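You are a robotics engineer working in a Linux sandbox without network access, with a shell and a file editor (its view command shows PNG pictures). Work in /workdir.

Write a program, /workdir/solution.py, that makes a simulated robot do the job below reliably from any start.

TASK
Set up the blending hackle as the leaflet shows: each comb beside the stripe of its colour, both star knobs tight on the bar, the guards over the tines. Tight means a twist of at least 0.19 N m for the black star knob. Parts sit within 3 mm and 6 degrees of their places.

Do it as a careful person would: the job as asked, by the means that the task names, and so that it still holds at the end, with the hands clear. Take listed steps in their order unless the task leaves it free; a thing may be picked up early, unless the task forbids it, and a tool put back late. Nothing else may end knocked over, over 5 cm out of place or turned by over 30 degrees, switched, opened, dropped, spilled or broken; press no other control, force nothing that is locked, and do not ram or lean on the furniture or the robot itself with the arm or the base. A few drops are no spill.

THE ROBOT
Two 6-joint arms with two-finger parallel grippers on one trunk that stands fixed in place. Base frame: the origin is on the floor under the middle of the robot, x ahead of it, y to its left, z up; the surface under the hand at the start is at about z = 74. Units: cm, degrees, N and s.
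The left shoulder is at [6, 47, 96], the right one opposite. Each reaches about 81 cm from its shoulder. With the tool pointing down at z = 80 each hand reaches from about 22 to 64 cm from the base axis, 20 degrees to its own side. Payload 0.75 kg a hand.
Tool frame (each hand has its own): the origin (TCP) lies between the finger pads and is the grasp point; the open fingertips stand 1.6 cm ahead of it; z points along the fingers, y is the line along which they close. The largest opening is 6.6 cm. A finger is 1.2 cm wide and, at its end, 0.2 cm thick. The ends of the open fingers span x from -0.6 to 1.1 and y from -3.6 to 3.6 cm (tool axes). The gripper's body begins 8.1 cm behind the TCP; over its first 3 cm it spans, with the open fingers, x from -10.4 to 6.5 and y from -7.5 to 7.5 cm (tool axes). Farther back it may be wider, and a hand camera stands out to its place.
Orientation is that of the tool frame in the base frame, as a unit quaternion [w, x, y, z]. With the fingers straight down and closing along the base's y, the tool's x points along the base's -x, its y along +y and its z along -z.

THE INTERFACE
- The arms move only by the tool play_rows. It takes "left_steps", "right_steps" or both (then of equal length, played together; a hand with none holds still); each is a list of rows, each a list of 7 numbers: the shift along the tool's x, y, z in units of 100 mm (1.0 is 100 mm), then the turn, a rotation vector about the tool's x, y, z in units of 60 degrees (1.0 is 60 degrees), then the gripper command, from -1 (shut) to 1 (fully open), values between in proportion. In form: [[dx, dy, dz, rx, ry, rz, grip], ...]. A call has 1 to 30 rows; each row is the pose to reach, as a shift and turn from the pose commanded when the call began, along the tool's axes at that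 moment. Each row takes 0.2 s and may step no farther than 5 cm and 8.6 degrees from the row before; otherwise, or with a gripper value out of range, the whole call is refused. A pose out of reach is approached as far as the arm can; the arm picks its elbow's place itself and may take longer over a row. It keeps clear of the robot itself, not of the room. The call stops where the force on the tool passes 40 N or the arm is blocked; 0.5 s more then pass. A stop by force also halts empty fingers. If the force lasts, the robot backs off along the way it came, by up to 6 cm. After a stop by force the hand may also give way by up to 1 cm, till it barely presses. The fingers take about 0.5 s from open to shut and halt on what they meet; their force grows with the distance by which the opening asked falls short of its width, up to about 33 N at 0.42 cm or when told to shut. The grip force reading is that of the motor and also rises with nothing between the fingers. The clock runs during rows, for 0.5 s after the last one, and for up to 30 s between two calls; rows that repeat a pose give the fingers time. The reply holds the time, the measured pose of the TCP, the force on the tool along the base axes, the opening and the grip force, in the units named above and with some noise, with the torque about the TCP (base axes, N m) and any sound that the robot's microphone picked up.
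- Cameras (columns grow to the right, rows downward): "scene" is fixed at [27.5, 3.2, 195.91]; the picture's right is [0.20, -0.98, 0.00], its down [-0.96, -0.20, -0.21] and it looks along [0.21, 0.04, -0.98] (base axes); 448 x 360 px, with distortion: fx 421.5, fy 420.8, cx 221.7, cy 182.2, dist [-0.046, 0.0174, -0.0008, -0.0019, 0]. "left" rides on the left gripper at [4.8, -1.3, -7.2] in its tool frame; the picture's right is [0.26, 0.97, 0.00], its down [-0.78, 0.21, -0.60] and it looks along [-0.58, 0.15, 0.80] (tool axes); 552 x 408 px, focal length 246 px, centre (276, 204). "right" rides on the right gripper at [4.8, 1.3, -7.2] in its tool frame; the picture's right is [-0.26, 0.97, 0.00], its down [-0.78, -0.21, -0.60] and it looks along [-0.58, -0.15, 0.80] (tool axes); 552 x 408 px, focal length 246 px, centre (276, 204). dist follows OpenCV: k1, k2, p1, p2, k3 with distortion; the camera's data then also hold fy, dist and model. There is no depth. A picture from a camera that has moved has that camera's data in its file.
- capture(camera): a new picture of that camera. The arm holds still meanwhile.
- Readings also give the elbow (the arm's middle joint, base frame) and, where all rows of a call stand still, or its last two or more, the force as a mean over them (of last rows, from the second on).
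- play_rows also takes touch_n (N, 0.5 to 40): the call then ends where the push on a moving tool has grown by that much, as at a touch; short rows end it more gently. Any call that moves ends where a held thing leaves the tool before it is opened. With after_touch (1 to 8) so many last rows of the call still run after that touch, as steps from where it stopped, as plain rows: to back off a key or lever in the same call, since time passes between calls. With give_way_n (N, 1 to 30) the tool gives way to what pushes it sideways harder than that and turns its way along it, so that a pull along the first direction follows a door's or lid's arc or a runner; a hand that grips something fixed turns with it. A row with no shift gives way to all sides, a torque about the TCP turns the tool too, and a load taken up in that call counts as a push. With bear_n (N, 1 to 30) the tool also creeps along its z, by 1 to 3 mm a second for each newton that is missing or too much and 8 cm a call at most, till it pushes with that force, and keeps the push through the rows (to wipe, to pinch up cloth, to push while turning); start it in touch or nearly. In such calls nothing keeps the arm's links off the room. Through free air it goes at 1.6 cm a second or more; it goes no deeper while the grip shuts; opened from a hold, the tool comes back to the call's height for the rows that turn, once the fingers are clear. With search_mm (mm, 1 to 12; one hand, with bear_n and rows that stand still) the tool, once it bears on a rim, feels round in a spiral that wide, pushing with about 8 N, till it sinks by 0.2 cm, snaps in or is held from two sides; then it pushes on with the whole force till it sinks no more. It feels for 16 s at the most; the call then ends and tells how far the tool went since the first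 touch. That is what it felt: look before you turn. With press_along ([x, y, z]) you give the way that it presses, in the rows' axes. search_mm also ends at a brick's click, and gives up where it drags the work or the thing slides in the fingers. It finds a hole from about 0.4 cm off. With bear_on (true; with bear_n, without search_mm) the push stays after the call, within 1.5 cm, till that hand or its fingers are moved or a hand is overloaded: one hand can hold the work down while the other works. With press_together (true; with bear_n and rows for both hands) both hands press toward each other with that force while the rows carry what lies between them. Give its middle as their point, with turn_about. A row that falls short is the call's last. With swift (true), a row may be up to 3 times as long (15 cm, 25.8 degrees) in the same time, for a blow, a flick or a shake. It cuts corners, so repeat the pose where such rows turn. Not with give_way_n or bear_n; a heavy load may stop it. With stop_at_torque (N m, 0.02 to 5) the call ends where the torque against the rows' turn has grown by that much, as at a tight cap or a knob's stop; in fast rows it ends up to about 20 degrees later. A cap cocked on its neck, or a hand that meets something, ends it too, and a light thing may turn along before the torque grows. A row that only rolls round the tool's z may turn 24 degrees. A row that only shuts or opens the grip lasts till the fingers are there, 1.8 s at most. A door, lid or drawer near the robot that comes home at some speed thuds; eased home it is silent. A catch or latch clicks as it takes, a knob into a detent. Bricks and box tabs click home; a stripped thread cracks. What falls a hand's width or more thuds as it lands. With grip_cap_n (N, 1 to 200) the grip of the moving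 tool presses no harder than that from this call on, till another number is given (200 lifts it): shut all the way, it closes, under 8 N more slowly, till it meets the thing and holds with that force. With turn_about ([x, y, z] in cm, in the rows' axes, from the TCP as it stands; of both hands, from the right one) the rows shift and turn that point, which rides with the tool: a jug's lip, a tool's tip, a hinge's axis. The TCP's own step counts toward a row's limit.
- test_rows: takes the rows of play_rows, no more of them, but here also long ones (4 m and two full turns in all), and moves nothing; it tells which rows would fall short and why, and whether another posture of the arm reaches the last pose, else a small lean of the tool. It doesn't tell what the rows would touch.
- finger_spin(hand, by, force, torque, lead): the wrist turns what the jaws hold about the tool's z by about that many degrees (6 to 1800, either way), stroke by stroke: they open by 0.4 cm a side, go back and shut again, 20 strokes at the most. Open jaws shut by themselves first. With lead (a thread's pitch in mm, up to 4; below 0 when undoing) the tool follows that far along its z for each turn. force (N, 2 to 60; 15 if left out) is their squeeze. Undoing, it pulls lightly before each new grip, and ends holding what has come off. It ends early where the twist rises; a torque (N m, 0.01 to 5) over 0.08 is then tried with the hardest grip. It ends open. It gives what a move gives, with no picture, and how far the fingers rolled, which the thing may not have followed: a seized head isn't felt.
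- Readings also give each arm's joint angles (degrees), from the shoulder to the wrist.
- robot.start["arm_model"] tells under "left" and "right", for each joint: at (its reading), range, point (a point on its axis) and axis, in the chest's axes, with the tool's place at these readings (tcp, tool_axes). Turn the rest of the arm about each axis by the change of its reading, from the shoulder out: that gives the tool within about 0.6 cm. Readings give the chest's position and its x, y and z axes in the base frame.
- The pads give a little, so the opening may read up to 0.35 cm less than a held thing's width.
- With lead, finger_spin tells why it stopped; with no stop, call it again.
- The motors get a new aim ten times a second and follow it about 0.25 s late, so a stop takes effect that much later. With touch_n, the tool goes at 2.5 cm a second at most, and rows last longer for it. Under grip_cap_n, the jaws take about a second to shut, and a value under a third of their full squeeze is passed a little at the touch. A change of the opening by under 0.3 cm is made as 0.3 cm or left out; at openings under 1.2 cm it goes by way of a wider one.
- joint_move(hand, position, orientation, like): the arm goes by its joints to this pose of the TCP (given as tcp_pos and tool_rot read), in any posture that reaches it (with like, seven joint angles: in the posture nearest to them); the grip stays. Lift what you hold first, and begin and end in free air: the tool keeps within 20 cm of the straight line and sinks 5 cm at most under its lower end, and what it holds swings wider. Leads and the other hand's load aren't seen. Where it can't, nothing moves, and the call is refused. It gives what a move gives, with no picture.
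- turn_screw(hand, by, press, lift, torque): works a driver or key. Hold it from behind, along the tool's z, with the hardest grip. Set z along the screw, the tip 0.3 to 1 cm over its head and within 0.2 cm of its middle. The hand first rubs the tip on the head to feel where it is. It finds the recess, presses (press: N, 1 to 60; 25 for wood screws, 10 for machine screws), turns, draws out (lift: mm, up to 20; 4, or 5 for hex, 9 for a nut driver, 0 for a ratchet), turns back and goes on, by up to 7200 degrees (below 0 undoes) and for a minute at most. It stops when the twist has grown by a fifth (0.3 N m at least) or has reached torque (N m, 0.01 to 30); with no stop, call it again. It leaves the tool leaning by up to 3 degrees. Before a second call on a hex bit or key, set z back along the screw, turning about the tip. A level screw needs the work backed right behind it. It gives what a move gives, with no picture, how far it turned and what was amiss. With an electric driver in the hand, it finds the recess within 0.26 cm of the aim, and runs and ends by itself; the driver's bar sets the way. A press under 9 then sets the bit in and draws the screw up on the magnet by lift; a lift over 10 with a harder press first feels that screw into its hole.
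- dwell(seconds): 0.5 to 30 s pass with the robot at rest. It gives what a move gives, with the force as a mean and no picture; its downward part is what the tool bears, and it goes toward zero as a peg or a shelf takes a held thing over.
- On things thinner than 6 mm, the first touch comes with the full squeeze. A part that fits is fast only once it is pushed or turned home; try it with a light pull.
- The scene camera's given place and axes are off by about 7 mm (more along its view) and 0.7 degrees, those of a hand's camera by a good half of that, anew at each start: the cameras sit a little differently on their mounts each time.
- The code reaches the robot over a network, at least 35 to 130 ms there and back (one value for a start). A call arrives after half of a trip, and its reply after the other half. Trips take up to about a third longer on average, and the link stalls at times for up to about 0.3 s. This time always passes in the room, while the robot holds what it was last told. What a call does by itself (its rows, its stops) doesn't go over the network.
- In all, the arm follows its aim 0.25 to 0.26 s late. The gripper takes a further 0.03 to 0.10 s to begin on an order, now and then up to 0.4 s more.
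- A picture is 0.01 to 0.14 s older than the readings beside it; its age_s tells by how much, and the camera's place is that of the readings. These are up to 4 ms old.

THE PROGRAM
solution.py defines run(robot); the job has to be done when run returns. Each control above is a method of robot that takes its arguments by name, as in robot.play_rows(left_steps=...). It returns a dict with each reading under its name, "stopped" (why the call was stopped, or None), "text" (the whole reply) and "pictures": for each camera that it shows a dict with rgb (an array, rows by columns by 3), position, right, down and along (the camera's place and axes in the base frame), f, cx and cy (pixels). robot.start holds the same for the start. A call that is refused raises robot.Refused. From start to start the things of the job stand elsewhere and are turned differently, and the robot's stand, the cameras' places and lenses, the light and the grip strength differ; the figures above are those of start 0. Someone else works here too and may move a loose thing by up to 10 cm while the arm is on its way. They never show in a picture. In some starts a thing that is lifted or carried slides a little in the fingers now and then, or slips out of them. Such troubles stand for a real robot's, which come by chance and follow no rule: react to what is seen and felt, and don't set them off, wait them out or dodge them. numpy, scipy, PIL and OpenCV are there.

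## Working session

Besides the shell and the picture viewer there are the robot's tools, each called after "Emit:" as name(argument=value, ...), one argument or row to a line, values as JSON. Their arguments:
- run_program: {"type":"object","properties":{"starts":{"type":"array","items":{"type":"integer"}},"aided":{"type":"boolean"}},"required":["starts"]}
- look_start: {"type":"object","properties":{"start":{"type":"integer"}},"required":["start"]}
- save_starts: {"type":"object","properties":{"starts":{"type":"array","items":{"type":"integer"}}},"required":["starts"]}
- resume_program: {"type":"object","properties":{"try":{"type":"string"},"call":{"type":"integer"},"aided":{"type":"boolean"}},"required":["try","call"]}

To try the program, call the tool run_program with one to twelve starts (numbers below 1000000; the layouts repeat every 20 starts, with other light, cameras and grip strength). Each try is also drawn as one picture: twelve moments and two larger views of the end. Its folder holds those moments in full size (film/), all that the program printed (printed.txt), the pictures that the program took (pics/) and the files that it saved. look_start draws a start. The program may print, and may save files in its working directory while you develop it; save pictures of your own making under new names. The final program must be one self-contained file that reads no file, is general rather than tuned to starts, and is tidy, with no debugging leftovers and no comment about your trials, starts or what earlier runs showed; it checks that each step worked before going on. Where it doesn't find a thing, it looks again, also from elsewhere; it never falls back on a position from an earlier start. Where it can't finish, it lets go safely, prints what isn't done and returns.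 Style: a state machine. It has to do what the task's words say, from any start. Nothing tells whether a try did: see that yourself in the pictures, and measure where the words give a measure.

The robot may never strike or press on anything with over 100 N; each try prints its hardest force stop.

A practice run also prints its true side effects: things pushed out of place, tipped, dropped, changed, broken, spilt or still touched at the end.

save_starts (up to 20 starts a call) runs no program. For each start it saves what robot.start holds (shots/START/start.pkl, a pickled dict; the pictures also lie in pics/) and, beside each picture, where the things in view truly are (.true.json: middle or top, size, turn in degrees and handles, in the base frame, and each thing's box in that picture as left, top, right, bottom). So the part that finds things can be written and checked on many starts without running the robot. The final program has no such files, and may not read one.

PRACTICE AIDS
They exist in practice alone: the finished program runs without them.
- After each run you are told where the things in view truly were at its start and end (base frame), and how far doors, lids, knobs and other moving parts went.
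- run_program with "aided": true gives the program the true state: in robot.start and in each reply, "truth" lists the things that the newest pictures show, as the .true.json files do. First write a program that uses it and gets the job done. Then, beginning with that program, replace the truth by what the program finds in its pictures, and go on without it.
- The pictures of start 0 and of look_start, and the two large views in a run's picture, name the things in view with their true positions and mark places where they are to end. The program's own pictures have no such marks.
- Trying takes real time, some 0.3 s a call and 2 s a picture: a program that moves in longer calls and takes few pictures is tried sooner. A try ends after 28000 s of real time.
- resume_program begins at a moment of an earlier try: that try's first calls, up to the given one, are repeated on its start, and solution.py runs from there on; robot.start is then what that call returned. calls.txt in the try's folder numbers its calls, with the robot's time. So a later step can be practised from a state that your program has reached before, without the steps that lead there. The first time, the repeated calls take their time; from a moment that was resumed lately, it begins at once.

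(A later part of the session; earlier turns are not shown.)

```bash
cd /workdir && sed -n 78,160p src/90_job.py; cat dev/hooks.py; cat dev/g.py; cat dev/sum.sh
```

```text
        views = []
        for kind in kinds:
            for seat in SEATS[kind]:
                known = self.sitter(kind, seat)
                pose = self.seated(kind, seat, [] if kind is GUARD else views, but=self.loose)
                if known and pose is None:
                    self.unseat(known)
                    self.slack = [knob for knob in self.slack if knob is not known]
                elif known and kind is GUARD:
                    known.pose = pose
                elif pose is not None and not known:
                    self.fitted.append(Part(kind, seat if kind is KNOB else pose))
                    self.slack += self.fitted[-1:] * (kind is KNOB)

    def unseat(self, part):
        """Has a fitted part count as loose again, so that it is put on once more."""
        part.pose = self.block @ part.pose
        self.fitted.remove(part)
        self.loose.append(part)

    def askew(self, tries=MOST_TRIES):
        """The guards on the tines, tried less often than this, that are not well within their bounds."""
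        return [part for part in self.fitted if part.kind is GUARD and part.tries < tries and (
            abs(part.pose[0, 3]) > GUARD_SHIFT or tilt_of(part.pose) > GUARD_ROLL)]

    def choose(self):
        if self.askew():
            return State.ADJUST
        self.kind = KNOB if self.slack else next((kind for kind in SEATS if self.empty_seats(kind)), None)
        if self.kind is None:
            return State.INSPECT
        if self.parts(KNOB) and not self.knob_at_hand() and not self.slack and (self.kind is KNOB or self.setbacks < 2):
            return State.STAGE
        if self.towed_to is None or not within(self.block, self.towed_to, 4, 10):
            return State.TOW
        if self.slack:
            return State.TIGHTEN
        if not self.parts(self.kind):
            raise Trouble(f"no {self.kind.name} is to be seen")
        return STEPS[self.kind]

    # -- the block

    def tow(self):
        """One step towards having the block where both arms reach all of its places."""
        fault, pull = Tow(self).plan()
        for bar in self.parts(BAR):
            if self.pulls < MOST_PULLS and Tow(self, [bar]).plan()[0] < fault - 0.5:
                self.pulls += 1
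                return self.pass_on(self.nearest_arm(bar.pose), bar, flat(self.front + 20, self.wall + 8, TABLE, 0))
        if pull is None or self.pulls >= MOST_PULLS:
            self.towed_to = self.block
            return State.CHOOSE
        self.pulls += 1
        self.pull(*pull)
        return State.TOW

    def pull(self, side, end, heading, length):
        """Drags the block by a stud, with the fingers closing along the way."""
        arm, way = self.left if side > 0 else self.right, turn(z=heading)[:3, 0]
        handle = shift(end * STUD_X, 0, 1.25 + BAR_HEIGHT * (not self.empty_seats(BAR)))
        point = (self.block @ handle)[:3, 3]
        bearing = arm.bearing(point)
        facing = bearing + wrap(heading + 90 - bearing, 180)
        # A nearly straight arm feels its own friction as a large force, so the hand leans till the elbow is bent.
        most = 42 - 16 * abs(np.cos(np.radians(heading - bearing)))
        lean = next((lean for lean in range(0, 44, 2) if min(
            arm.solve(hand_pose(point + step, facing, lean, bearing))[2] for step in (0, length * way))
            > (55 if lean < most else 36)), 44)
        lift = 0.012 * lean * abs(np.cos(np.radians(heading - bearing)))

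        def grasp(block):
            return hand_pose((block @ handle)[:3, 3] + [0, 0, lift], facing, lean, bearing) @ shift(z=0.85)

        self.make_way(arm)
        arm.opening = 4.0
        self.travel({arm: arm.nearest(grasp(self.block) @ shift(z=-6))})
        before = self.block
        start = grasp(self.see_seat(arm.view(), np.eye(4)))
        if not within(before, self.block, 1.5, 4):
            return
        grip([arm], 2.2)
        arm.go(start @ shift(z=-2.5), start, speed=1.0)

# ---- dev hooks
import pickle as _pickle, time as _time, traceback as _tb, sys as _sys, copyreg as _cr
np.set_printoptions(linewidth=220, suppress=True, precision=2)
_logf = None
_T0 = _time.time()
VIEWS = []; FITS = []
STOP = globals().get('STOP')
def LOG(*a):
    global _logf
    if _logf is None: _logf = open(globals().get('LOGNAME', 'log.txt'), 'w')
    print(*a, file=_logf, flush=True)
class Recorder:
    def __init__(s, robot):
        s._r = robot; s.start = robot.start; s.Refused = robot.Refused; s.n = 0
        s._f = open('replies.pkl', 'wb') if getattr(robot, 'replay', False) is not True else None
        s._dump(('start', {}, dict(robot.start)))
    def _dump(s, x):
        if s._f: _pickle.dump(x, s._f); s._f.flush()
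    def __getattr__(s, k):
        def call(**kw):
            try: rep = getattr(s._r, k)(**kw)
            except s.Refused as e:
                s._dump((k, kw, str(e))); LOG('REFUSED', k, e); raise
            s.n += 1; s._dump((k, kw, dict(rep)))
            if k not in ('play_rows', 'capture') or rep.get('stopped'): LOG('#%d' % s.n, 'STOP', k, {a: b for a, b in kw.items() if 'steps' not in a}, rep['text'].split('\n')[0][:300])
            if 'sound' in rep['text'] or 'heard' in rep['text']: LOG('#%d' % s.n, 'SOUND', [l for l in rep['text'].split('\n') if 'sound' in l or 'heard' in l])
            return rep
        return call
_drive, _view, _grip, _fit = drive, Arm.view, grip, fit_pose
def drive(paths, free=True, **o):
    r = _drive(paths, free, **o)
    for s, path in paths.items():
        want = s.pose_at(path[-1])
        LOG('    #%d t%.0f' % (s.robot.n, s.reply['clock']), s.name[0], 'rows', len(path), 'tip', s.tips, 'miss', s.tips - (want @ TIPS)[:3, 3], 'lean %.0f' % (180 - tilt_of(s.pose)), 'w', s.width, 'F', s.reply[s.name + '_contact_force'], '' if free else 'push %s twist %.2f' % (s.push(), s.twist()))
    return r
def _view2(s, picture=None):
    v = _view(s, picture); v.n = s.robot.n; v.width = s.width
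    if getattr(s.robot._r, 'replay', False) is True: VIEWS.append(v)
    if 'JOB' in globals() and globals().get('VIEWFILE', s.robot._f):
        import zlib
        fr = _sys._getframe(1); chain = []; loc = {}
        while fr:
            chain.append(fr.f_code.co_name)
            for k in ('seat', 'rim', 'rest'):
                if k in fr.f_locals: loc.setdefault(k, fr.f_locals[k])
            for k in ('part', 'knob'):
                if isinstance(fr.f_locals.get(k), Part): loc.setdefault('part', id(fr.f_locals[k]))
            fr = fr.f_back
        with open(globals().get('VIEWFILE', 'views.pkl'), 'ab') as f: _pickle.dump((v.n, s.name, [c for c in chain if c not in ('outer', '<dictcomp>')][:4], loc, zlib.compress(_pickle.dumps(_state(JOB)))), f)
    return v
def fit_pose(views, model, pose, sigma, reaches=(6, 4, 3, 2, 1.5), screens=(), prior=None, contrast=5.0):
    f = _fit(views, model, pose, sigma, reaches, screens, prior, contrast); f.views, f.model, f.screens, f.guess = views, model, screens, pose
    return f
def grip(arms, opening):
    _grip(arms, opening)
    for s in arms: LOG('    #%d grip' % s.robot.n, s.name[0], '%.1f' % opening, '->', s.width, s.reply[s.name + '_grip_force'])
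Arm.view = _view2
def _P(p): return '%s yaw %.0f tilt %.0f' % (p[:3, 3], yaw_of(p), tilt_of(p))
def _watch(cls, name, tell):
    """logs a method's local variables when it ends"""
    inner = getattr(cls, name)
    def outer(*a, **k):
        got = {}
        def prof(fr, ev, arg):
            if ev == 'return' and fr.f_code is inner.__code__: got.update(fr.f_locals)
        def tr(fr, ev, arg):
            if fr.f_code is inner.__code__:
                fr.f_trace_lines = False
                def loc(fr, ev, arg):
                    if ev == 'return': got.update(fr.f_locals)
                    return loc
                _sys.settrace(lambda *x: None); return loc
        old = _sys.gettrace(); _sys.settrace(tr); r = None
        try:
            r = inner(*a, **k); return r
        finally:
            _sys.settrace(old)
            try:
                L = type('L', (), got); f = got.get('fit'); v = got.get('view')
                if f is not None and v is not None and VIEWS: FITS.append((name, v, f))
                LOG('  ' + name, '#%d%s' % (v.n, v.arm.name[0]) if v is not None else '', 'share %.2f n %d' % (f.share, f.count) if f is not None else '', tell(L, r))
            except Exception as e: LOG('  ' + name, 'log failed', repr(e))
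    setattr(cls, name, outer)
_watch(Room, 'see_block', lambda L, r: 'NONE' if r is None else '%s surprise %.0f resid %s' % (_P(L.self.block), 0, difference(L.self.block, L.seen)))
_watch(Room, 'see_tray', lambda L, r: _P(L.fit.pose) + ' surprise %.0f' % getattr(L.self.calibration, 'surprise', -1))
_watch(Room, 'spot', lambda L, r: L.kind.name + ' edge %.1f ' % L.self.edge + ''.join('\n      %s %.2f %d' % (_P(f.pose), f.share, f.count) for f in L.fits) + '\n      -> %d' % len(r))
_watch(Room, 'spot_fallen', lambda L, r: ''.join('\n      %s %s support %.2f' % (f.kind.name, _P(f.pose), s) for s, f in L.scores) + ' guesses %s' % [(*q[:2, 3].round().tolist(), round(yaw_of(q))) for q in L.guesses] + '\n      -> %d' % len(r))
_watch(Hands, 'roll_over', lambda L, r: 'ROLL angle %d form %s seen %s off %s' % (L.angle, L.form.name, L.form.name, difference(L.pose, L.fit.pose)))
_watch(Hands, 'meeting', lambda L, r: 'MEET %s ease %.1f' % (_P(L.best), L.ease(L.best)))
_watch(Hands, 'sight', lambda L, r: '%s %s off %s' % (L.fit.kind.name, _P(L.fit.pose), difference(L.part.pose, L.fit.pose)))
_watch(Hands, 'see_held', lambda L, r: '%s moved %s' % (L.kind.name, difference(L.arm.taken, L.arm.hold)))
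_watch(Hands, 'aim', lambda L, r: 'MISS %s' % (' '.join(str(L.self.miss(*x)) for x in r.items()) + (' split %.2f' % np.ptp(list(L.misses.values()))) * (len(r) > 1) if r else None))
_watch(Hands, 'centre', lambda L, r: 'CENTRE %d %s' % (L._, ' '.join(str(L.self.miss(*x)) for x in L.goals.items())))
_watch(Hands, 'lower', lambda L, r: 'LOWER %s attempt %d %s' % (L.self.holders()[0].part.kind.name, L.attempt, ' '.join(str(L.self.miss(*x)) for x in L.goals.items())))
_watch(Hands, 'seated', lambda L, r: 'CONFIRM %s %s shares %s views %d %s' % (L.kind.name, r is not None, np.array(L.shares), len(L.views), difference(L.view.block @ L.seat, L.fit.pose)))
_watch(KnobKind, 'fit_seated', lambda L, r: 'KNOB %.2f %d z %.2f' % (r.share, r.count, r.pose[2, 3] - 80.6))
_watch(GuardKind, 'follow', lambda L, r: 'FOLLOW roll %.1f moved %s tips %s' % (np.degrees(L.pose[2, 1]), difference(L.pose, L.fit.pose), apply(inverse(GUARD.plumb(L.fit.pose)), L.view.arm.tips)))
_watch(Job, 'adjust', lambda L, r: 'ADJUST way %d leads %s now x %.2f roll %.1f' % (L.way, np.array(list(L.guard.leads.values())), L.guard.pose[0, 3], np.degrees(GUARD.facing(L.self.block @ L.guard.pose, L.arm)[2, 1])))
_watch(Job, 'tighten', lambda L, r: 'TIGHT height %.2f' % L.height)
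_watch(Arm, 'feel', lambda L, r: 'FEEL %s %s' % (L.self.tips, L.self.reply['text'].split('\n')[-1][:300]))
_watch(Job, 'pull', lambda L, r: 'PULL %s lean %d gone %.1f' % (np.array([L.side, L.end, L.heading, L.length]), L.lean, getattr(L, 'gone', -1)))
_watch(Job, 'askew', lambda L, r: 'ASKEW %d %s' % (len(r), [(p.pose[:2, 3], round(float(np.degrees(p.pose[1, 2])), 1), p.tries) for p in L.self.fitted if p.kind is GUARD]) if any(p.kind is GUARD for p in L.self.fitted) else '')
_watch(Tow, 'plan', lambda L, r: 'fault %.1f %s' % r)
for _n, _t in globals().get('WATCH', {}).items(): _watch(*_n, _t)
_step = Job.step
class _Pick(_pickle.Pickler):
    def persistent_id(s, o):
        if isinstance(o, Recorder): return 'robot'
        if isinstance(o, Kind): return o.name
        if isinstance(o, type) and o.__name__ in ('Job', 'Arm', 'Part', 'Calibration'): return 'class ' + o.__name__
def _state(j):
    """plain data of a job"""
    parts = {id(p): p for p in j.loose + j.fitted + [a.part for a in j.arms if a.part]}
    def enc(o):
        if isinstance(o, Part): return ('part', id(o))
        if isinstance(o, Kind): return ('kind', o.name)
        if isinstance(o, list): return [enc(x) for x in o]
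        return o
    d = lambda o, skip: {k: enc(v) for k, v in vars(o).items() if k not in skip}
    return dict(job=d(j, ('arms', 'left', 'right', 'robot', 'calibration')), arms=[d(a, ('robot', 'reply')) for a in j.arms],
                cal=d(j.calibration, ('arms',)), parts={k: d(p, ()) for k, p in parts.items()})
def _restore(j, st):
    kinds = {f.name: f for k in SEATS for f in k.forms}; parts = {k: Part.__new__(Part) for k in st['parts']}
    def dec(o):
        if isinstance(o, tuple) and len(o) == 2 and isinstance(o[0], str) and o[0] == 'part': return parts[o[1]]
        if isinstance(o, tuple) and len(o) == 2 and isinstance(o[0], str) and o[0] == 'kind': return kinds[o[1]]
        if isinstance(o, list): return [dec(x) for x in o]
        return o
    for p in parts.values(): Part.__init__(p, None, None)
    for o, d in [(j, st['job']), (j.calibration, st['cal']), *zip(j.arms, st['arms']), *((parts[k], d) for k, d in st['parts'].items())]:
        vars(o).update({k: dec(v) for k, v in d.items()})
    return parts
def _step2(s, state):
    LOG('=== %s #%d t%.0f real %.0f' % (state.name, s.robot.n, max(a.reply['clock'] for a in s.arms), _time.time() - _T0))
    if s.robot._f and state is not State.CHOOSE:
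        with open('states.pkl', 'ab') as f: _pickle.dump((s.robot.n, state.name, _state(s)), f)
    if STOP and STOP(s, state): return State.END
    return _step(s, state)
Job.step = _step2
_print = print
def print(*a, **k):
    if 'file' not in k: LOG('!!!', *a)
    _print(*a, **k)
def run(robot):
    global JOB
    r = Recorder(robot)
    try:
        JOB = Job(r)
        if 'RESUME' in globals():
            import base64
            n, name, st = _pickle.loads(base64.b64decode(RESUME)); _restore(JOB, st); r.n = n; state = State[name]
            r.start = dict(r.start, pictures={h: robot.capture(camera=h)['pictures'][h] for h in ('left', 'right')})
            while state is not State.END: state = JOB.step(state)
        else: JOB.run()
    except Exception as e:
        if type(e).__name__ == 'EndOfReplay': raise
        LOG(_tb.format_exc()); print('EXC', repr(e))
    LOG('real time %.0f' % (_time.time() - _T0))
"""from g import * : the present sources and the dev tools"""
import sys; sys.path.insert(0,'/workdir/dev')
from play import *; from tools import *
g=fresh(); globals().update({k:v for k,v in g.items() if k not in('print','run') and not k.startswith('__')})
def runs(pat): return sorted((d.split('/')[-1] for p in pat.split(',') for d in glob.glob('/workdir/runs/'+p)),key=lambda d:(d[:3],int(d.split('start')[1])))
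def D(v,items,scale=2,crop=None,gamma=.8): return draw(g,v,items,scale=scale,crop=crop,gamma=gamma)
GREEN,REDC,CYAN=(0,255,0),(255,0,0),(0,255,255)
def rep_iter(run):
    f=open(f'/workdir/runs/{run}/replies.pkl','rb'); n=-1
    while True:
        try: k,kw,rep=pickle.load(f)
        except Exception: break
        if isinstance(rep,str): continue
        n+=1; yield n,k,kw,rep
#!/bin/bash
# sum.sh 'glob' [from state regex] : the main events of runs
for d in /workdir/runs/$1; do echo "#### $(basename $d)"; grep -E "^===|!!!|STOP|SOUND|EXC|Error|TIGHT " $d/log.txt | grep -v "CHOOSE\|stop_at_torque" | sed 's/  */ /g; s/\[ /[/g; s/ t[0-9]* real.*//; s/=== /|/; s/|COMB #/c/; s/|TOW #/t/' | cut -c1-110 | head -${2:-60} | tr '\n' ' ' | sed 's/|CALIBRATE #0 |SURVEY #0 //'; echo; done
```

```bash
cd /workdir && grep -E '^===|^!!!' runs/040_start419/log.txt | cut -c1-140 | tail -50; echo; grep -E '^===|^!!!|ADJUST|ASKEW' runs/040_start400/log.txt | cut -c1-200 | tail -45
```

```text
=== CALIBRATE #0 t0 real 0
=== SURVEY #0 t0 real 0
=== CHOOSE #16 t22 real 75
=== STAGE #16 t22 real 75
=== CHOOSE #30 t70 real 155
=== STAGE #30 t70 real 155
=== CHOOSE #44 t101 real 191
=== TOW #44 t101 real 191
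=== TOW #62 t132 real 225
=== TOW #82 t166 real 260
=== CHOOSE #82 t166 real 260
=== COMB #82 t166 real 260
=== CHOOSE #112 t204 real 309
=== COMB #112 t204 real 310
=== CHOOSE #158 t255 real 376
=== COMB #158 t255 real 376
=== CHOOSE #178 t284 real 410
=== COMB #178 t284 real 410
=== CHOOSE #197 t316 real 439
=== COMB #197 t316 real 439
=== CHOOSE #217 t346 real 469
=== COMB #217 t346 real 469
=== CHOOSE #238 t379 real 498
=== COMB #238 t379 real 498
=== CHOOSE #256 t407 real 523
=== COMB #256 t407 real 523
=== CHOOSE #274 t434 real 548
=== BAR #274 t434 real 548
=== CHOOSE #287 t460 real 571
=== BAR #287 t460 real 571
=== CHOOSE #317 t503 real 622
=== KNOB #317 t503 real 623
=== TIGHTEN #348 t555 real 687
=== CHOOSE #515 t908 real 1184
=== KNOB #515 t908 real 1184
=== TIGHTEN #545 t957 real 1245
=== CHOOSE #713 t1308 real 1823
=== GUARD #713 t1308 real 1823
=== CHOOSE #743 t1343 real 1867
=== ADJUST #743 t1343 real 1867
=== CHOOSE #759 t1360 real 1881
=== GUARD #759 t1360 real 1881
=== CHOOSE #780 t1387 real 1908
=== INSPECT #780 t1387 real 1908
=== FINISH #804 t1450 real 1951
!!! Not done: 1 x blue comb not fitted

=== SURVEY #998 t1748 real 2293
=== CHOOSE #1021 t1786 real 2320
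  askew   ASKEW 1 [(array([0.12, 1.85]), 3.6, 5)]
=== ADJUST #1021 t1786 real 2320
  askew   ASKEW 1 [(array([0.12, 1.85]), 3.6, 5)]
  adjust   ADJUST way -1 leads [-0.13 -0.08] now x 0.09 roll -3.2
=== CHOOSE #1034 t1803 real 2330
  askew   ASKEW 0 [(array([0.09, 1.83]), 3.2, 6)]
=== GUARD #1034 t1803 real 2330
=== CHOOSE #1062 t1842 real 2368
  askew   ASKEW 0 [(array([0.09, 1.83]), 3.2, 6), (array([-0.03, -1.77]), -2.5, 0)]
=== INSPECT #1062 t1842 real 2368
  askew   ASKEW 1 [(array([0.11, 1.86]), 4.4, 6), (array([ 0.07, -1.74]), -2.3, 0)]
=== ADJUST #1081 t1880 real 2395
  askew   ASKEW 1 [(array([0.11, 1.86]), 4.4, 6), (array([ 0.07, -1.74]), -2.3, 0)]
  adjust   ADJUST way -1 leads [-0.13 -0.03] now x 0.14 roll -4.9
=== CHOOSE #1095 t1895 real 2408
  askew   ASKEW 1 [(array([0.14, 1.89]), 4.9, 7), (array([ 0.07, -1.74]), -2.3, 0)]
=== ADJUST #1095 t1895 real 2408
  askew   ASKEW 1 [(array([0.14, 1.89]), 4.9, 7), (array([ 0.07, -1.74]), -2.3, 0)]
  adjust   ADJUST way -1 leads [-0.13 -0.03] now x 0.13 roll -0.7
=== CHOOSE #1110 t1912 real 2427
  askew   ASKEW 0 [(array([0.13, 1.79]), 0.7, 8), (array([ 0.07, -1.74]), -2.3, 0)]
=== INSPECT #1110 t1912 real 2427
  askew   ASKEW 1 [(array([0.1 , 1.78]), 0.2, 8), (array([ 0.05, -1.82]), -6.0, 0)]
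=== ADJUST #1128 t1946 real 2455
  askew   ASKEW 1 [(array([0.1 , 1.78]), 0.2, 8), (array([ 0.05, -1.82]), -6.0, 0)]
  adjust   ADJUST way 1 leads [ 0.01 -0.04] now x 0.05 roll 6.0
=== CHOOSE #1142 t1962 real 2477
  askew   ASKEW 1 [(array([0.1 , 1.78]), 0.2, 8), (array([ 0.05, -1.82]), -6.0, 1)]
=== ADJUST #1142 t1962 real 2477
  askew   ASKEW 1 [(array([0.1 , 1.78]), 0.2, 8), (array([ 0.05, -1.82]), -6.0, 1)]
  adjust   ADJUST way 1 leads [ 0.06 -0.04] now x 0.07 roll 5.7
=== CHOOSE #1158 t1980 real 2494
  askew   ASKEW 1 [(array([0.1 , 1.78]), 0.2, 8), (array([ 0.07, -1.81]), -5.7, 2)]
=== ADJUST #1158 t1980 real 2494
  askew   ASKEW 1 [(array([0.1 , 1.78]), 0.2, 8), (array([ 0.07, -1.81]), -5.7, 2)]
  adjust   ADJUST way 1 leads [ 0.07 -0.04] now x 0.10 roll 1.3
=== CHOOSE #1174 t1997 real 2511
  askew   ASKEW 0 [(array([0.1 , 1.78]), 0.2, 8), (array([ 0.1 , -1.69]), -1.3, 3)]
=== INSPECT #1174 t1997 real 2511
  askew   ASKEW 0 [(array([0.14, 1.92]), 7.0, 8), (array([ 0.09, -1.69]), -1.4, 3)]
=== FINISH #1190 t2026 real 2535
  askew   ASKEW 1 [(array([0.14, 1.92]), 7.0, 8), (array([ 0.09, -1.69]), -1.4, 3)]
!!! Not done: a guard hangs askew
```

```bash
cd /workdir && awk '/=== ADJUST #1081/,/=== FINISH/' runs/040_start400/log.txt | cut -c1-190 | grep -v "see_block\|askew" | head -150; ls runs/040_start400
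```

```text
=== ADJUST #1081 t1880 real 2395
    #1082 t1882 l rows 7 tip [40.39  1.1  86.57] miss [-0.13  0.07 -0.32] lean 12 w 3.11 F [-8.2, 9.9, -0.9] 
  follow #1083l share 0.95 n 101 FOLLOW roll -4.4 moved [ 0.04  0.04 -0.09  0.   -0.07 -0.03] tips [-0.11 -0.36  0.38]
    #1084 t1883 l rows 2 tip [40.56  1.07 86.48] miss [ 0.01  0.07 -0.12] lean 12 w 3.11 F [-2.9, 3.0, 1.7] 
    #1085 t1884 l rows 1 tip [40.56  1.07 86.47] miss [ 0.01  0.07 -0.02] lean 12 w 3.11 F [-4.7, 6.3, 0.1] 
    #1086 t1885 l rows 1 tip [40.55  1.02 86.4 ] miss [-0.    0.02 -0.07] lean 12 w 3.11 F [-5.3, 7.3, -1.3] 
  centre   CENTRE 3 [-0.    0.02  1.2 ]
    #1087 t1887 l rows 4 tip [40.63  0.94 85.43] miss [ 0.08 -0.08  0.22] lean 12 w 3.11 F [-0.3, 1.7, 3.5] 
    #1088 grip l 2.7 -> 2.7 0.0
    #1089 grip l 3.1 -> 3.11 0.2
  follow #1090l share 0.96 n 101 FOLLOW roll -4.4 moved [ 0.   -0.02  0.03  0.    0.12  0.03] tips [ 0.07 -0.32 -0.98]
    #1091 grip l 2.4 -> 2.41 0.1
    #1092 grip l 3.1 -> 3.11 0.0
    #1093 t1893 l rows 5 tip [40.38  0.91 87.61] miss [-0.09 -0.04 -0.09] lean 12 w 3.11 F [1.2, -1.2, -5.9] 
    #1094 t1895 l rows 7 tip [40.34 11.98 88.16] miss [-0.07 -0.17  0.13] lean 12 w 6.59 F [8.3, -10.0, -2.3] 
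  seated #1095l share 0.91 n 138 CONFIRM guard True shares [0.91] views 1 [ 0.14  0.19 -0.03 -4.91 -0.17  0.19]
  adjust   ADJUST way -1 leads [-0.13 -0.03] now x 0.14 roll -4.9
=== CHOOSE #1095 t1895 real 2408
=== ADJUST #1095 t1895 real 2408
    #1096 t1898 l rows 7 tip [40.52  1.02 87.04] miss [-0.    0.01  0.15] lean 12 w 3.11 F [-0.1, 0.1, 3.3] 
  follow #1097l share 0.94 n 99 FOLLOW roll -4.9 moved [ 0.03  0.03 -0.06 -0.   -0.03 -0.16] tips [-0.04 -0.23  0.83]
    #1098 t1899 l rows 1 tip [40.48  1.03 86.91] miss [-0.07  0.05 -0.14] lean 12 w 3.11 F [-4.0, 5.1, 1.6] 
    #1099 t1900 l rows 2 tip [40.53  1.09 86.88] miss [-0.02  0.1  -0.04] lean 12 w 3.11 F [-0.6, 0.5, 2.2] 
    #1100 t1901 l rows 2 tip [40.63  0.94 86.83] miss [ 0.08 -0.04 -0.07] lean 13 w 3.11 F [1.6, -2.4, 1.0] 
    #1101 t1902 l rows 2 tip [40.55  1.02 86.67] miss [-0.01  0.04 -0.15] lean 12 w 3.11 F [-1.1, 2.0, 0.5] 
  centre   CENTRE 4 [-0.01  0.04  1.44]
    #1102 t1904 l rows 5 tip [40.64  0.94 85.18] miss [ 0.09 -0.08 -0.05] lean 12 w 3.11 F [1.8, -1.2, 4.2] 
    #1103 grip l 2.7 -> 2.7 0.1
    #1104 grip l 3.1 -> 3.11 0.0
  follow #1105l share 0.96 n 101 FOLLOW roll -4.9 moved [ 0.02 -0.05  0.03  0.    0.05  0.07] tips [-0.07 -0.17 -1.43]
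    #1106 grip l 2.0 -> 2.0 0.4
    #1107 grip l 3.1 -> 3.11 0.0
    #1108 t1910 l rows 5 tip [40.41  1.07 87.03] miss [-0.12  0.03 -0.26] lean 12 w 3.11 F [2.3, -3.0, -4.9] 
    #1109 t1912 l rows 7 tip [40.43 12.09 88.14] miss [ 0.02 -0.06  0.11] lean 12 w 6.59 F [8.3, -8.1, -1.5] 
  seated #1110l share 0.94 n 102 CONFIRM guard True shares [0.94] views 1 [ 0.13  0.09 -0.04 -0.74 -0.17  0.05]
  adjust   ADJUST way -1 leads [-0.13 -0.03] now x 0.13 roll -0.7
=== CHOOSE #1110 t1912 real 2427
=== INSPECT #1110 t1912 real 2427
    #1111 t1915 l rows 6 tip [47.34 11.07 88.  ] miss [-0.09  0.01 -0.02] lean 10 w 6.59 F [-8.8, 7.2, -0.9] 
  seated #1112l share 0.78 n 38 CONFIRM blue comb True shares [0.78] views 1 [-0.01  0.01 -0.    0.03  0.02  0.02]
    #1113 t1918 l rows 9 tip [48.18  1.49 88.65] miss [0.23 0.14 0.04] lean 16 w 6.59 F [-0.3, 1.2, 1.6] 
    #1115 t1921 l rows 9 tip [44.78 -2.92 88.54] miss [ 0.04  0.08 -0.36] lean 17 w 6.59 F [4.3, -4.2, 2.5] 
  seated #1116l share 0.96 n 49 CONFIRM blue comb True shares [0.75 0.96] views 3 [ 0.03  0.01 -0.    0.03 -0.09  0.03]
  seated #1114l share 0.79 n 34 CONFIRM blue comb True shares [0.79] views 3 [ 0.04  0.01  0.01  0.02 -0.1   0.23]
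  seated #1114l share 0.94 n 30 CONFIRM blue comb True shares [0.94] views 3 [ 0.03  0.02  0.02  0.04 -0.11  0.05]
    #1117 t1925 l rows 14 tip [30.27 10.98 88.16] miss [ 0.03 -0.09  0.15] lean 10 w 6.59 F [5.8, -7.7, -0.9] 
  seated #1118l share 0.91 n 43 CONFIRM red comb True shares [0.91] views 4 [ 0.    0.06  0.02  0.17 -0.02  0.15]
  seated #1118l share 0.79 n 26 CONFIRM red comb True shares [0.79] views 4 [-0.    0.03  0.01  0.07  0.01 -0.03]
    #1119 t1929 l rows 16 tip [ 28.8   34.91 105.97] miss [-0.2  -0.09 -0.03] lean 10 w 6.59 F [4.3, -3.4, 1.3] 
    #1120 t1933 r rows 15 tip [34.29 -1.48 87.86] miss [-0.05 -0.29 -0.16] lean 10 w 6.59 F [-5.0, -10.9, -0.2] 
  seated #1121r share 0.98 n 51 CONFIRM red comb True shares [0.54 0.98] views 5 [ 0.03  0.04  0.01  0.12 -0.07 -0.02]
  seated #1121r share 0.78 n 36 CONFIRM red comb True shares [0.78] views 5 [-0.02  0.02 -0.    0.06  0.06  0.12]
  fit_seated #1112l  KNOB 1.00 4 z 0.02
  fit_seated #1114l  KNOB 1.00 13 z -0.05
  fit_seated #1116l  KNOB 1.00 18 z -0.04
  fit_seated #1118l  KNOB 1.00 8 z -0.07
  fit_seated #1121r  KNOB 1.00 19 z 0.00
    #1122 t1936 r rows 7 tip [ 36.26 -10.9   87.97] miss [-0.04  0.18 -0.04] lean 10 w 6.59 F [6.5, 9.4, -1.5] 
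  fit_seated #1123r  KNOB 0.98 56 z -0.09
  seated #1123r share 0.98 n 56 CONFIRM knob True shares [0.98] views 6 [ 0.02  0.01 -0.03  0.01  0.03 21.44]
  fit_seated #1112l  KNOB 1.00 17 z 0.04
  fit_seated #1114l  KNOB 0.00 0 z -0.05
  fit_seated #1116l  KNOB 0.00 0 z -0.04
  fit_seated #1118l  KNOB 1.00 54 z 0.01
  seated #1118l share 1.00 n 54 CONFIRM knob True shares [1.] views 6 [-0.03 -0.04  0.07 -0.08 -0.16 -0.54]
    #1124 t1940 r rows 13 tip [ 29.11 -34.99 106.  ] miss [ 0.11  0.01 -0.  ] lean 10 w 6.59 F [6.0, 3.9, 2.6] 
    #1125 t1944 l rows 16 tip [40.48 12.43 87.98] miss [ 0.05  0.28 -0.05] lean 12 w 6.59 F [-6.5, 5.9, 0.9] 
  seated #1126l share 0.95 n 102 CONFIRM guard True shares [0.95] views 1 [ 0.1   0.08 -0.01 -0.2  -0.15  0.04]
    #1127 t1946 l rows 5 tip [37.21 12.09 88.04] miss [0.17 0.03 0.01] lean 12 w 6.59 F [7.9, -7.6, -1.6] 
  seated #1128l share 0.99 n 155 CONFIRM guard True shares [0.99] views 1 [ 0.05 -0.12 -0.02  6.02 -0.11  0.01]
=== ADJUST #1128 t1946 real 2455
    #1129 t1949 l rows 7 tip [37.38  1.06 86.95] miss [-0.18  0.04  0.04] lean 12 w 3.11 F [-1.5, 2.2, 1.5] 
  follow #1130l share 0.99 n 87 FOLLOW roll 6.0 moved [ 0.02  0.01 -0.01  0.   -0.01 -0.09] tips [-0.07  0.01  0.67]
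    #1131 t1950 l rows 2 tip [37.47  1.13 86.85] miss [-0.1   0.14 -0.11] lean 12 w 3.11 F [-3.9, 5.0, 2.5] 
    #1132 t1951 l rows 2 tip [37.53  1.04 86.78] miss [-0.04  0.04 -0.1 ] lean 12 w 3.11 F [-6.3, 8.1, 1.2] 
    #1133 t1952 l rows 1 tip [37.58  0.96 86.82] miss [ 0.01 -0.03  0.03] lean 12 w 3.11 F [-1.3, 2.6, 2.2] 
  centre   CENTRE 3 [ 0.01 -0.03  1.52]
    #1134 t1953 l rows 5 tip [37.75  0.85 85.3 ] miss [ 0.17 -0.11  0.  ] lean 13 w 3.11 F [0.5, -1.5, 2.1] 
    #1135 grip l 2.7 -> 2.7 0.1
    #1136 grip l 3.1 -> 3.11 0.1
  follow #1137l share 1.00 n 84 FOLLOW roll 6.0 moved [ 0.02  0.02 -0.   -0.    0.01  0.04] tips [ 0.16  0.36 -1.17]
    #1138 grip l 2.4 -> 2.41 0.1
    #1139 grip l 3.1 -> 3.11 0.1
    #1140 t1960 l rows 5 tip [37.66  0.84 87.31] miss [-0.05 -0.01 -0.24] lean 12 w 3.11 F [2.7, -3.9, -5.4] 
    #1141 t1962 l rows 7 tip [37.01 12.   88.01] miss [-0.03 -0.06 -0.02] lean 12 w 6.59 F [8.2, -8.5, -2.8] 
  seated #1142l share 1.00 n 156 CONFIRM guard True shares [1.] views 1 [ 0.05 -0.12 -0.01  5.96 -0.09 -0.07]
  adjust   ADJUST way 1 leads [ 0.01 -0.04] now x 0.05 roll 6.0
=== CHOOSE #1142 t1962 real 2477
=== ADJUST #1142 t1962 real 2477
    #1143 t1965 l rows 7 tip [37.52  1.02 87.02] miss [-0.05  0.01  0.11] lean 12 w 3.11 F [-0.3, 0.5, 3.4] 
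  follow #1144l share 0.97 n 84 FOLLOW roll 6.0 moved [-0.    0.   -0.01  0.    0.06 -0.12] tips [-0.    0.14  0.74]
    #1145 t1966 l rows 1 tip [37.52  1.02 87.  ] miss [-0.05 -0.   -0.03] lean 12 w 3.11 F [-0.6, -0.7, 2.3] 
    #1146 t1967 l rows 1 tip [37.52  1.04 86.87] miss [-0.05  0.01 -0.12] lean 12 w 3.11 F [-3.6, 4.4, 1.4] 
    #1147 t1967 l rows 1 tip [37.52  1.03 86.86] miss [-0.05  0.01 -0.01] lean 12 w 3.11 F [-1.0, 2.0, 1.6] 
    #1148 t1968 l rows 1 tip [37.52  1.03 86.82] miss [-0.05  0.01 -0.04] lean 12 w 3.11 F [-5.6, 7.4, 0.2] 
    #1149 t1969 l rows 1 tip [37.59  1.08 86.77] miss [ 0.02  0.06 -0.06] lean 12 w 3.11 F [-6.0, 7.8, 0.8] 
  centre   CENTRE 4 [0.02 0.06 1.47]
    #1150 t1971 l rows 5 tip [37.68  1.06 85.26] miss [ 0.09 -0.03 -0.04] lean 12 w 3.11 F [-1.3, 0.9, 2.9] 
    #1151 grip l 2.7 -> 2.7 0.0
    #1152 grip l 3.1 -> 3.11 0.0
  follow #1153l share 0.99 n 85 FOLLOW roll 6.0 moved [ 0.04  0.01 -0.   -0.   -0.08  0.07] tips [-0.04  0.31 -1.07]
    #1154 grip l 2.2 -> 2.18 0.1
    #1155 grip l 3.1 -> 3.11 0.0
    #1156 t1977 l rows 5 tip [37.5   1.09 87.28] miss [-0.07 -0.05 -0.23] lean 12 w 3.11 F [1.2, -1.7, -5.3] 
    #1157 t1980 l rows 7 tip [37.07 12.05 88.21] miss [ 0.03 -0.01  0.18] lean 12 w 6.59 F [7.9, -8.6, -1.2] 
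  seated #1158l share 0.99 n 153 CONFIRM guard True shares [0.99] views 1 [ 0.07 -0.11 -0.02  5.67 -0.1  -0.04]
  adjust   ADJUST way 1 leads [ 0.06 -0.04] now x 0.07 roll 5.7
=== CHOOSE #1158 t1980 real 2494
=== ADJUST #1158 t1980 real 2494
    #1159 t1982 l rows 7 tip [37.48  1.   86.97] miss [-0.08  0.    0.07] lean 12 w 3.11 F [-0.5, 1.1, 2.8] 
  follow #1160l share 1.00 n 88 FOLLOW roll 5.7 moved [ 0.01  0.02 -0.    0.    0.   -0.14] tips [-0.02  0.1   0.68]
    #1161 t1983 l rows 2 tip [37.47  1.   86.87] miss [-0.11  0.01 -0.09] lean 12 w 3.11 F [-5.2, 6.4, 0.2] 
    #1162 t1984 l rows 2 tip [37.57  1.1  86.84] miss [-0.01  0.11 -0.04] lean 12 w 3.11 F [-5.7, 6.6, 1.2] 
    #1163 t1985 l rows 2 tip [37.69  0.96 86.85] miss [ 0.11 -0.03 -0.02] lean 12 w 3.11 F [1.3, -2.6, 2.4] 
    #1164 t1986 l rows 2 tip [37.59  1.04 86.78] miss [ 0.01  0.05 -0.06] lean 12 w 3.11 F [-4.3, 4.9, -0.5] 
    #1165 t1987 l rows 1 tip [37.59  1.03 86.77] miss [ 0.01  0.04 -0.02] lean 12 w 3.11 F [-3.6, 3.8, 1.4] 
  centre   CENTRE 4 [0.01 0.04 1.47]
    #1166 t1989 l rows 5 tip [37.72  0.96 85.39] miss [ 0.12 -0.07  0.09] lean 12 w 3.11 F [0.2, -1.1, 4.0] 
    #1167 grip l 2.7 -> 2.7 0.0
    #1168 grip l 3.1 -> 3.11 0.1
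  follow #1169l share 0.97 n 83 FOLLOW roll 5.7 moved [ 0.02  0.   -0.02  0.   -0.02  0.03] tips [-0.03  0.11 -1.18]
    #1170 grip l 1.7 -> 1.7 0.1
    #1171 grip l 3.1 -> 3.11 0.1
    #1172 t1995 l rows 5 tip [37.37  0.98 87.3 ] miss [-0.12 -0.01 -0.28] lean 12 w 3.11 F [2.0, -1.9, -5.5] 
    #1173 t1997 l rows 7 tip [37.12 11.98 88.08] miss [ 0.09 -0.08  0.04] lean 12 w 6.59 F [6.2, -8.5, -1.6] 
  seated #1174l share 1.00 n 108 CONFIRM guard True shares [1.] views 1 [ 0.1   0.01 -0.04  1.34 -0.21  0.15]
  adjust   ADJUST way 1 leads [ 0.07 -0.04] now x 0.10 roll 1.3
=== CHOOSE #1174 t1997 real 2511
=== INSPECT #1174 t1997 real 2511
    #1175 t2000 l rows 7 tip [47.47 11.1  88.05] miss [ 0.03 -0.    0.03] lean 10 w 6.59 F [-9.7, 7.2, -0.1] 
  seated #1176l share 0.92 n 44 CONFIRM blue comb True shares [0.92] views 1 [ 0.    0.01 -0.    0.03 -0.   -0.02]
    #1177 t2002 l rows 9 tip [48.03  1.39 88.56] miss [ 0.05  0.03 -0.05] lean 16 w 6.59 F [-12.6, 12.9, -1.2] 
  seated #1178l share 0.81 n 38 CONFIRM blue comb True shares [0.81] views 2 [ 0.06  0.01  0.01  0.02 -0.15  0.12]
  seated #1178l share 0.83 n 35 CONFIRM blue comb True shares [0.83] views 2 [ 0.04  0.    0.02 -0.   -0.1   0.1 ]
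  seated #1178l share 0.91 n 30 CONFIRM blue comb True shares [0.91] views 2 [ 0.02  0.02  0.01  0.06 -0.05  0.14]
    #1179 t2006 l rows 10 tip [30.23 10.89 88.13] miss [0.09 0.06 0.12] lean 10 w 6.59 F [6.0, -8.5, -1.6] 
  seated #1180l share 0.94 n 44 CONFIRM red comb True shares [0.94] views 3 [-0.    0.05  0.01  0.14  0.01  0.08]
  seated #1180l share 0.85 n 28 CONFIRM red comb True shares [0.85] views 3 [ 0.01  0.03  0.02  0.08 -0.02 -0.07]
    #1181 t2010 l rows 16 tip [ 29.05  34.86 105.88] miss [ 0.05 -0.14 -0.12] lean 10 w 6.59 F [4.5, -2.7, 1.0] 
    #1182 t2014 r rows 15 tip [34.31 -1.39 87.88] miss [-0.04 -0.21 -0.14] lean 10 w 6.59 F [-5.1, -11.0, 0.5] 
  seated #1183r share 0.96 n 50 CONFIRM red comb True shares [0.62 0.96] views 4 [ 0.03  0.04  0.    0.13 -0.08 -0.08]
  seated #1183r share 0.78 n 36 CONFIRM red comb True shares [0.78] views 4 [-0.01  0.03  0.01  0.1   0.04  0.05]
  fit_seated #1176l  KNOB 1.00 3 z 0.10
  fit_seated #1178l  KNOB 1.00 14 z -0.05
  fit_seated #1180l  KNOB 1.00 9 z -0.03
  fit_seated #1183r  KNOB 0.95 18 z -0.01
    #1184 t2017 r rows 7 tip [ 36.22 -10.85  88.07] miss [-0.1   0.23  0.06] lean 10 w 6.59 F [6.3, 9.4, -0.8] 
  fit_seated #1185r  KNOB 0.98 56 z -0.08
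  seated #1185r share 0.98 n 56 CONFIRM knob True shares [0.98] views 5 [ 0.02  0.01 -0.01 -0.01  0.09 21.44]
  fit_seated #1176l  KNOB 1.00 17 z 0.03
calls.txt
film
film.png
log.txt
pics
printed.txt
replies.pkl
solution.py
states.pkl
views.pkl
```

```bash
cd /workdir && awk '/=== INSPECT #780/,/=== FINISH/' runs/040_start419/log.txt | cut -c1-190 | grep -v "askew" | head -90
```

```text
=== INSPECT #780 t1387 real 1908
    #781 t1391 r rows 14 tip [ 28.91 -34.82 106.08] miss [-0.09  0.18  0.08] lean 10 w 6.58 F [4.0, 3.4, 1.6] 
    #782 t1395 l rows 16 tip [39.96  3.55 87.85] miss [ 0.08  0.23 -0.17] lean 10 w 6.57 F [-8.1, 10.7, 0.0] 
  see_block #783l share 0.98 n 125 [37.    0.19 77.6 ] yaw -105 tilt 0 surprise 0 resid [-0.04  0.03 -0.25  0.13  0.59  0.04]
  seated #783l share 0.92 n 33 CONFIRM blue comb True shares [0.92] views 1 [ 0.02  0.03 -0.01  0.08 -0.05 -0.09]
    #784 t1398 l rows 8 tip [44.62 -8.92 89.1 ] miss [ 0.11  0.17 -0.3 ] lean 28 w 6.57 F [-3.6, 6.0, 1.6] 
  see_block #785l share 0.94 n 219 [37.    0.19 77.6 ] yaw -105 tilt 0 surprise 0 resid [ 0.04 -0.03 -0.05 -0.6   0.28  0.  ]
  seated #785l share 0.94 n 29 CONFIRM blue comb True shares [0.94] views 2 [ 0.    0.02 -0.01  0.08 -0.01  0.01]
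    #786 t1403 l rows 19 tip [ 29.04  34.9  105.99] miss [ 0.04 -0.1  -0.01] lean 10 w 6.57 F [5.4, -4.2, 2.6] 
    #787 t1407 r rows 17 tip [28.15  4.18 88.01] miss [ 0.15 -0.34 -0.01] lean 10 w 6.58 F [-3.9, -13.4, 0.2] 
  see_block #788r share 0.95 n 297 [37.03  0.24 77.6 ] yaw -105 tilt 0 surprise 0 resid [-0.04  0.04 -0.    0.34 -0.1  -0.04]
    #789 t1409 r rows 6 tip [28.14 -2.08 87.98] miss [ 0.06  0.31 -0.04] lean 10 w 6.58 F [5.4, 13.3, -1.3] 
  see_block #790r share 0.96 n 304 [37.03  0.25 77.6 ] yaw -105 tilt 0 surprise 0 resid [-0.01  0.    0.04  0.31  0.06  0.  ]
    #791 t1413 r rows 14 tip [44.39  1.75 88.73] miss [-0.06 -0.05 -0.04] lean 14 w 6.58 F [-7.9, -11.1, -0.3] 
  see_block #792r share 0.98 n 200 [37.03  0.28 77.6 ] yaw -105 tilt 0 surprise 0 resid [-0.03 -0.02 -0.    0.14  0.04 -0.02]
  seated #792r share 1.00 n 11 CONFIRM blue comb False shares [] views 5 [ 0.01  0.    0.    0.02 -0.03  0.01]
    #794 t1423 r rows 40 tip [ 42.02 -12.25  88.05] miss [-0.04  0.03  0.04] lean 10 w 6.58 F [13.1, 12.7, -0.9] 
  see_block #795r share 1.00 n 241 [37.01  0.3  77.6 ] yaw -105 tilt 0 surprise 0 resid [-0.01 -0.04 -0.01 -0.78  0.3  -0.03]
  seated #795r share 1.00 n 51 CONFIRM blue comb True shares [1.] views 6 [ 0.02  0.    0.    0.01 -0.05 -0.02]
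  seated #788r share 0.78 n 35 CONFIRM red comb True shares [0.78] views 6 [ 0.02  0.06  0.03  0.19 -0.04 -0.08]
  seated #788r share 0.81 n 39 CONFIRM red comb True shares [0.81] views 6 [-0.01  0.04  0.02  0.13 -0.    0.04]
  seated #788r share 0.91 n 43 CONFIRM red comb True shares [0.91] views 6 [ 0.02  0.03  0.02  0.11 -0.1   0.11]
  seated #788r share 0.81 n 35 CONFIRM red comb True shares [0.81] views 6 [ 0.01  0.04  0.03  0.14 -0.06  0.14]
  fit_seated #783l  KNOB 0.00 0 z -0.07
  fit_seated #785l  KNOB 0.93 51 z 0.03
  seated #785l share 0.93 n 51 CONFIRM knob True shares [0.93] views 6 [ -0.     0.01   0.09  -0.07   0.   -20.08]
  fit_seated #783l  KNOB 0.90 9 z 0.02
  fit_seated #785l  KNOB 1.00 4 z -0.06
  fit_seated #788r  KNOB 0.00 0 z -0.03
  fit_seated #790r  KNOB 0.00 0 z 0.03
  fit_seated #792r  KNOB 0.00 0 z -0.01
  fit_seated #795r  KNOB 0.00 0 z -0.04
    #796 t1432 r rows 30 tip [ 29.03 -35.02 106.03] miss [ 0.03 -0.02  0.03] lean 10 w 6.58 F [5.0, 3.8, 3.3] 
    #797 t1435 l rows 13 tip [37.03 12.23 87.8 ] miss [-0.2   0.16 -0.21] lean 10 w 6.57 F [-5.2, 7.0, 1.8] 
  see_block #798l share 0.98 n 138 [37.02  0.3  77.6 ] yaw -105 tilt 0 surprise 0 resid [-0.    0.02 -0.13 -0.21  0.1  -0.02]
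  fit_seated #798l  KNOB 1.00 57 z -0.05
  seated #798l share 1.00 n 57 CONFIRM knob True shares [1.] views 7 [ -0.01  -0.02   0.05  -0.05   0.   -14.9 ]
    #799 t1438 l rows 13 tip [ 29.25  34.95 106.15] miss [ 0.25 -0.05  0.15] lean 10 w 6.57 F [6.7, -4.0, 1.8] 
    #800 t1442 r rows 14 tip [ 35.82 -11.03  87.88] miss [ 0.05 -0.27 -0.15] lean 12 w 6.58 F [-5.1, -7.6, 1.5] 
  see_block #801r share 0.86 n 180 [37.02  0.31 77.6 ] yaw -105 tilt 0 surprise 0 resid [-0.01 -0.01 -0.03  0.34 -0.11 -0.01]
  seated #801r share 0.96 n 101 CONFIRM guard True shares [0.96] views 1 [-0.12  0.04 -0.    0.65  0.11 -0.18]
    #802 t1446 r rows 14 tip [ 29.15 -34.87 106.11] miss [0.15 0.13 0.11] lean 10 w 6.58 F [5.4, 3.4, 3.3] 
    #803 t1450 l rows 17 tip [38.04 11.61 87.67] miss [-0.23  0.24 -0.37] lean 12 w 6.57 F [-7.0, 7.1, 0.6] 
  see_block #804l share 0.98 n 289 [37.01  0.31 77.6 ] yaw -105 tilt 0 surprise 0 resid [ 0.01 -0.03 -0.05 -0.12  0.06 -0.02]
  seated #804l share 0.94 n 101 CONFIRM guard True shares [0.94] views 1 [ 0.13  0.1  -0.03 -0.77 -0.18 -0.62]
=== FINISH #804 t1450 real 1951
```

```bash
cd /workdir && grep -n "def finger_screens" -B12 -A14 src/*.py | cut -d- -f2- | cut -c1-150 | head -50; for d in runs/040_* runs/038_* runs/037_* runs/036_*; do echo "## $(basename $d): $(grep -E 'ADJUST way|=== GUARD|=== INSPECT|CONFIRM guard' $d/log.txt | sed -E 's/.*ADJUST way (-?[01]).*now x (.*) roll (.*)/A\1(\3)/; s/=== GUARD.*/|G/; s/=== INSPECT.*/|I/; s/.*CONFIRM guard True.*\[ *(-?[0-9.]+) +(-?[0-9.]+) +(-?[0-9.]+) +(-?[0-9.]+) .*\]$/\4/; s/.*CONFIRM guard False.*/X/' | tr '\n' ' ')"; done
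```

```text
68-
69-
70-def finger_body(side, levels):
71-    return Convex([[x, side * y, z] for z, xs, ys in levels for x in xs for y in ys])
72-
73-
74-FINGERS = {side: [finger_body(side, [(1.72, (-0.08, 1.02), (-0.05, 0.1)), (-4.2, (-2.15, 2.25), (0.45, 2.6))]),
75-                  finger_body(side, [(-4.05, (-2.1, 2.35), (0.4, 2.5)), (-4.7, (-2.3, 3.0), (0.4, 2.65)),
76-                                     (-6.2, (-2.8, 2.95), (0.4, 2.75))])] for side in (1, -1)}
77-PALM, WRIST = box(16.9, 15, -18, -8.1, x=-1.95), prism(5.5, -24, -18, 8)
78-
79-
src/30_arm.py:80:def finger_screens(pose, width):
81-    return [(pose @ shift(y=side * width / 2), bodies) for side, bodies in FINGERS.items()]
82-
83-
84-class Trouble(Exception):
85-    """A step did not work."""
86-
87-
88-class Rethink(Trouble):
89-    """A part was seen to lie otherwise than the step had reckoned with."""
90-
91-
92-class Arm:
93-    """One arm. Its poses are those of the real fingers: the motor readings corrected by an error model."""
94-
## 040_start400: |G |G |G 10.09 -7.06 A-1(-7.0) 7.54 A-1(7.5) -7.48 A1(-7.5) 7.09 A-1(7.1) -3.11 A1(-3.1) |G -3.63 X -3.22 A-1(-3.2) |G 2.51 |I -4.44 2.32 -4.91 A-1(-4.9) -0.74 A-1(-0.7) |I -0.2 6.02 5.96 A1(6.0) 5.67 A1(5.7) 1.34 A1(1.3) |I -7.06 1.4 
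## 040_start405: |G 3.07 |G -0.05 |I -3.66 -1.29 -1.37 A-1(-1.4) -4.91 A0(-4.9) -0.51 A-1(-0.5) |I -1.14 -0.55 
## 040_start406: |G 6.02 0.8 A-1(-0.8) |G 1.76 |I 0.77 1.28 
## 040_start407: |G 3.14 |G 4.17 0.17 A1(0.2) |I 0.7 2.73 
## 040_start408: |G -2.75 |G -5.46 -0.66 A1(0.7) |I 3.86 -0.46 -9.89 A-1(9.8) -2.25 A1(2.2) |I -2.37 -0.54 
## 040_start409: |G -1.44 |G -5.47 0.36 A-1(-0.4) |I 1.06 -0.77 
## 040_start411: |G 6.09 -0.49 A1(0.5) |G -1.27 |I -1.68 1.03 
## 040_start412: |G -1.23 |G 5.93 6.31 A-1(-6.3) 4.49 A-1(-4.5) 1.9 A-1(-1.9) |I -0.09 2.01 
## 040_start413: |G 8.4 7. A1(7.0) -3.29 A1(-3.3) |G 0.74 |I -0.01 -3.39 
## 040_start416: |G |G -3.92 -2.16 A1(2.2) |G -3.4 |I -3.08 -2.22 
## 040_start418: 
## 040_start419: |G 9.36 -0. A1(0.0) |G 0.57 |I 0.65 -0.77 
## 038_start312: |G X X |G X X |G X X |G X X |G X X |G X X |G X X |G X X |G X X |G X X |G 6.82 -1.49 A-1(1.5) -0.86 X |G -0.71 X |G -1.26 X |G -0.93 X |G -1.17 X |G -0.92 X |G 
## 037_start312: |G X X |G X X |G X X |G |G X X |G X X |G |G X X |G X X |G X X |G X X |G X X |G -3.25 |G |G 2.94 X |G |G 3.33 X |G |G 
## 036_start312: |G X X |G X X |G X X |G |G X X |G |G X X |G |G X X |G 
```

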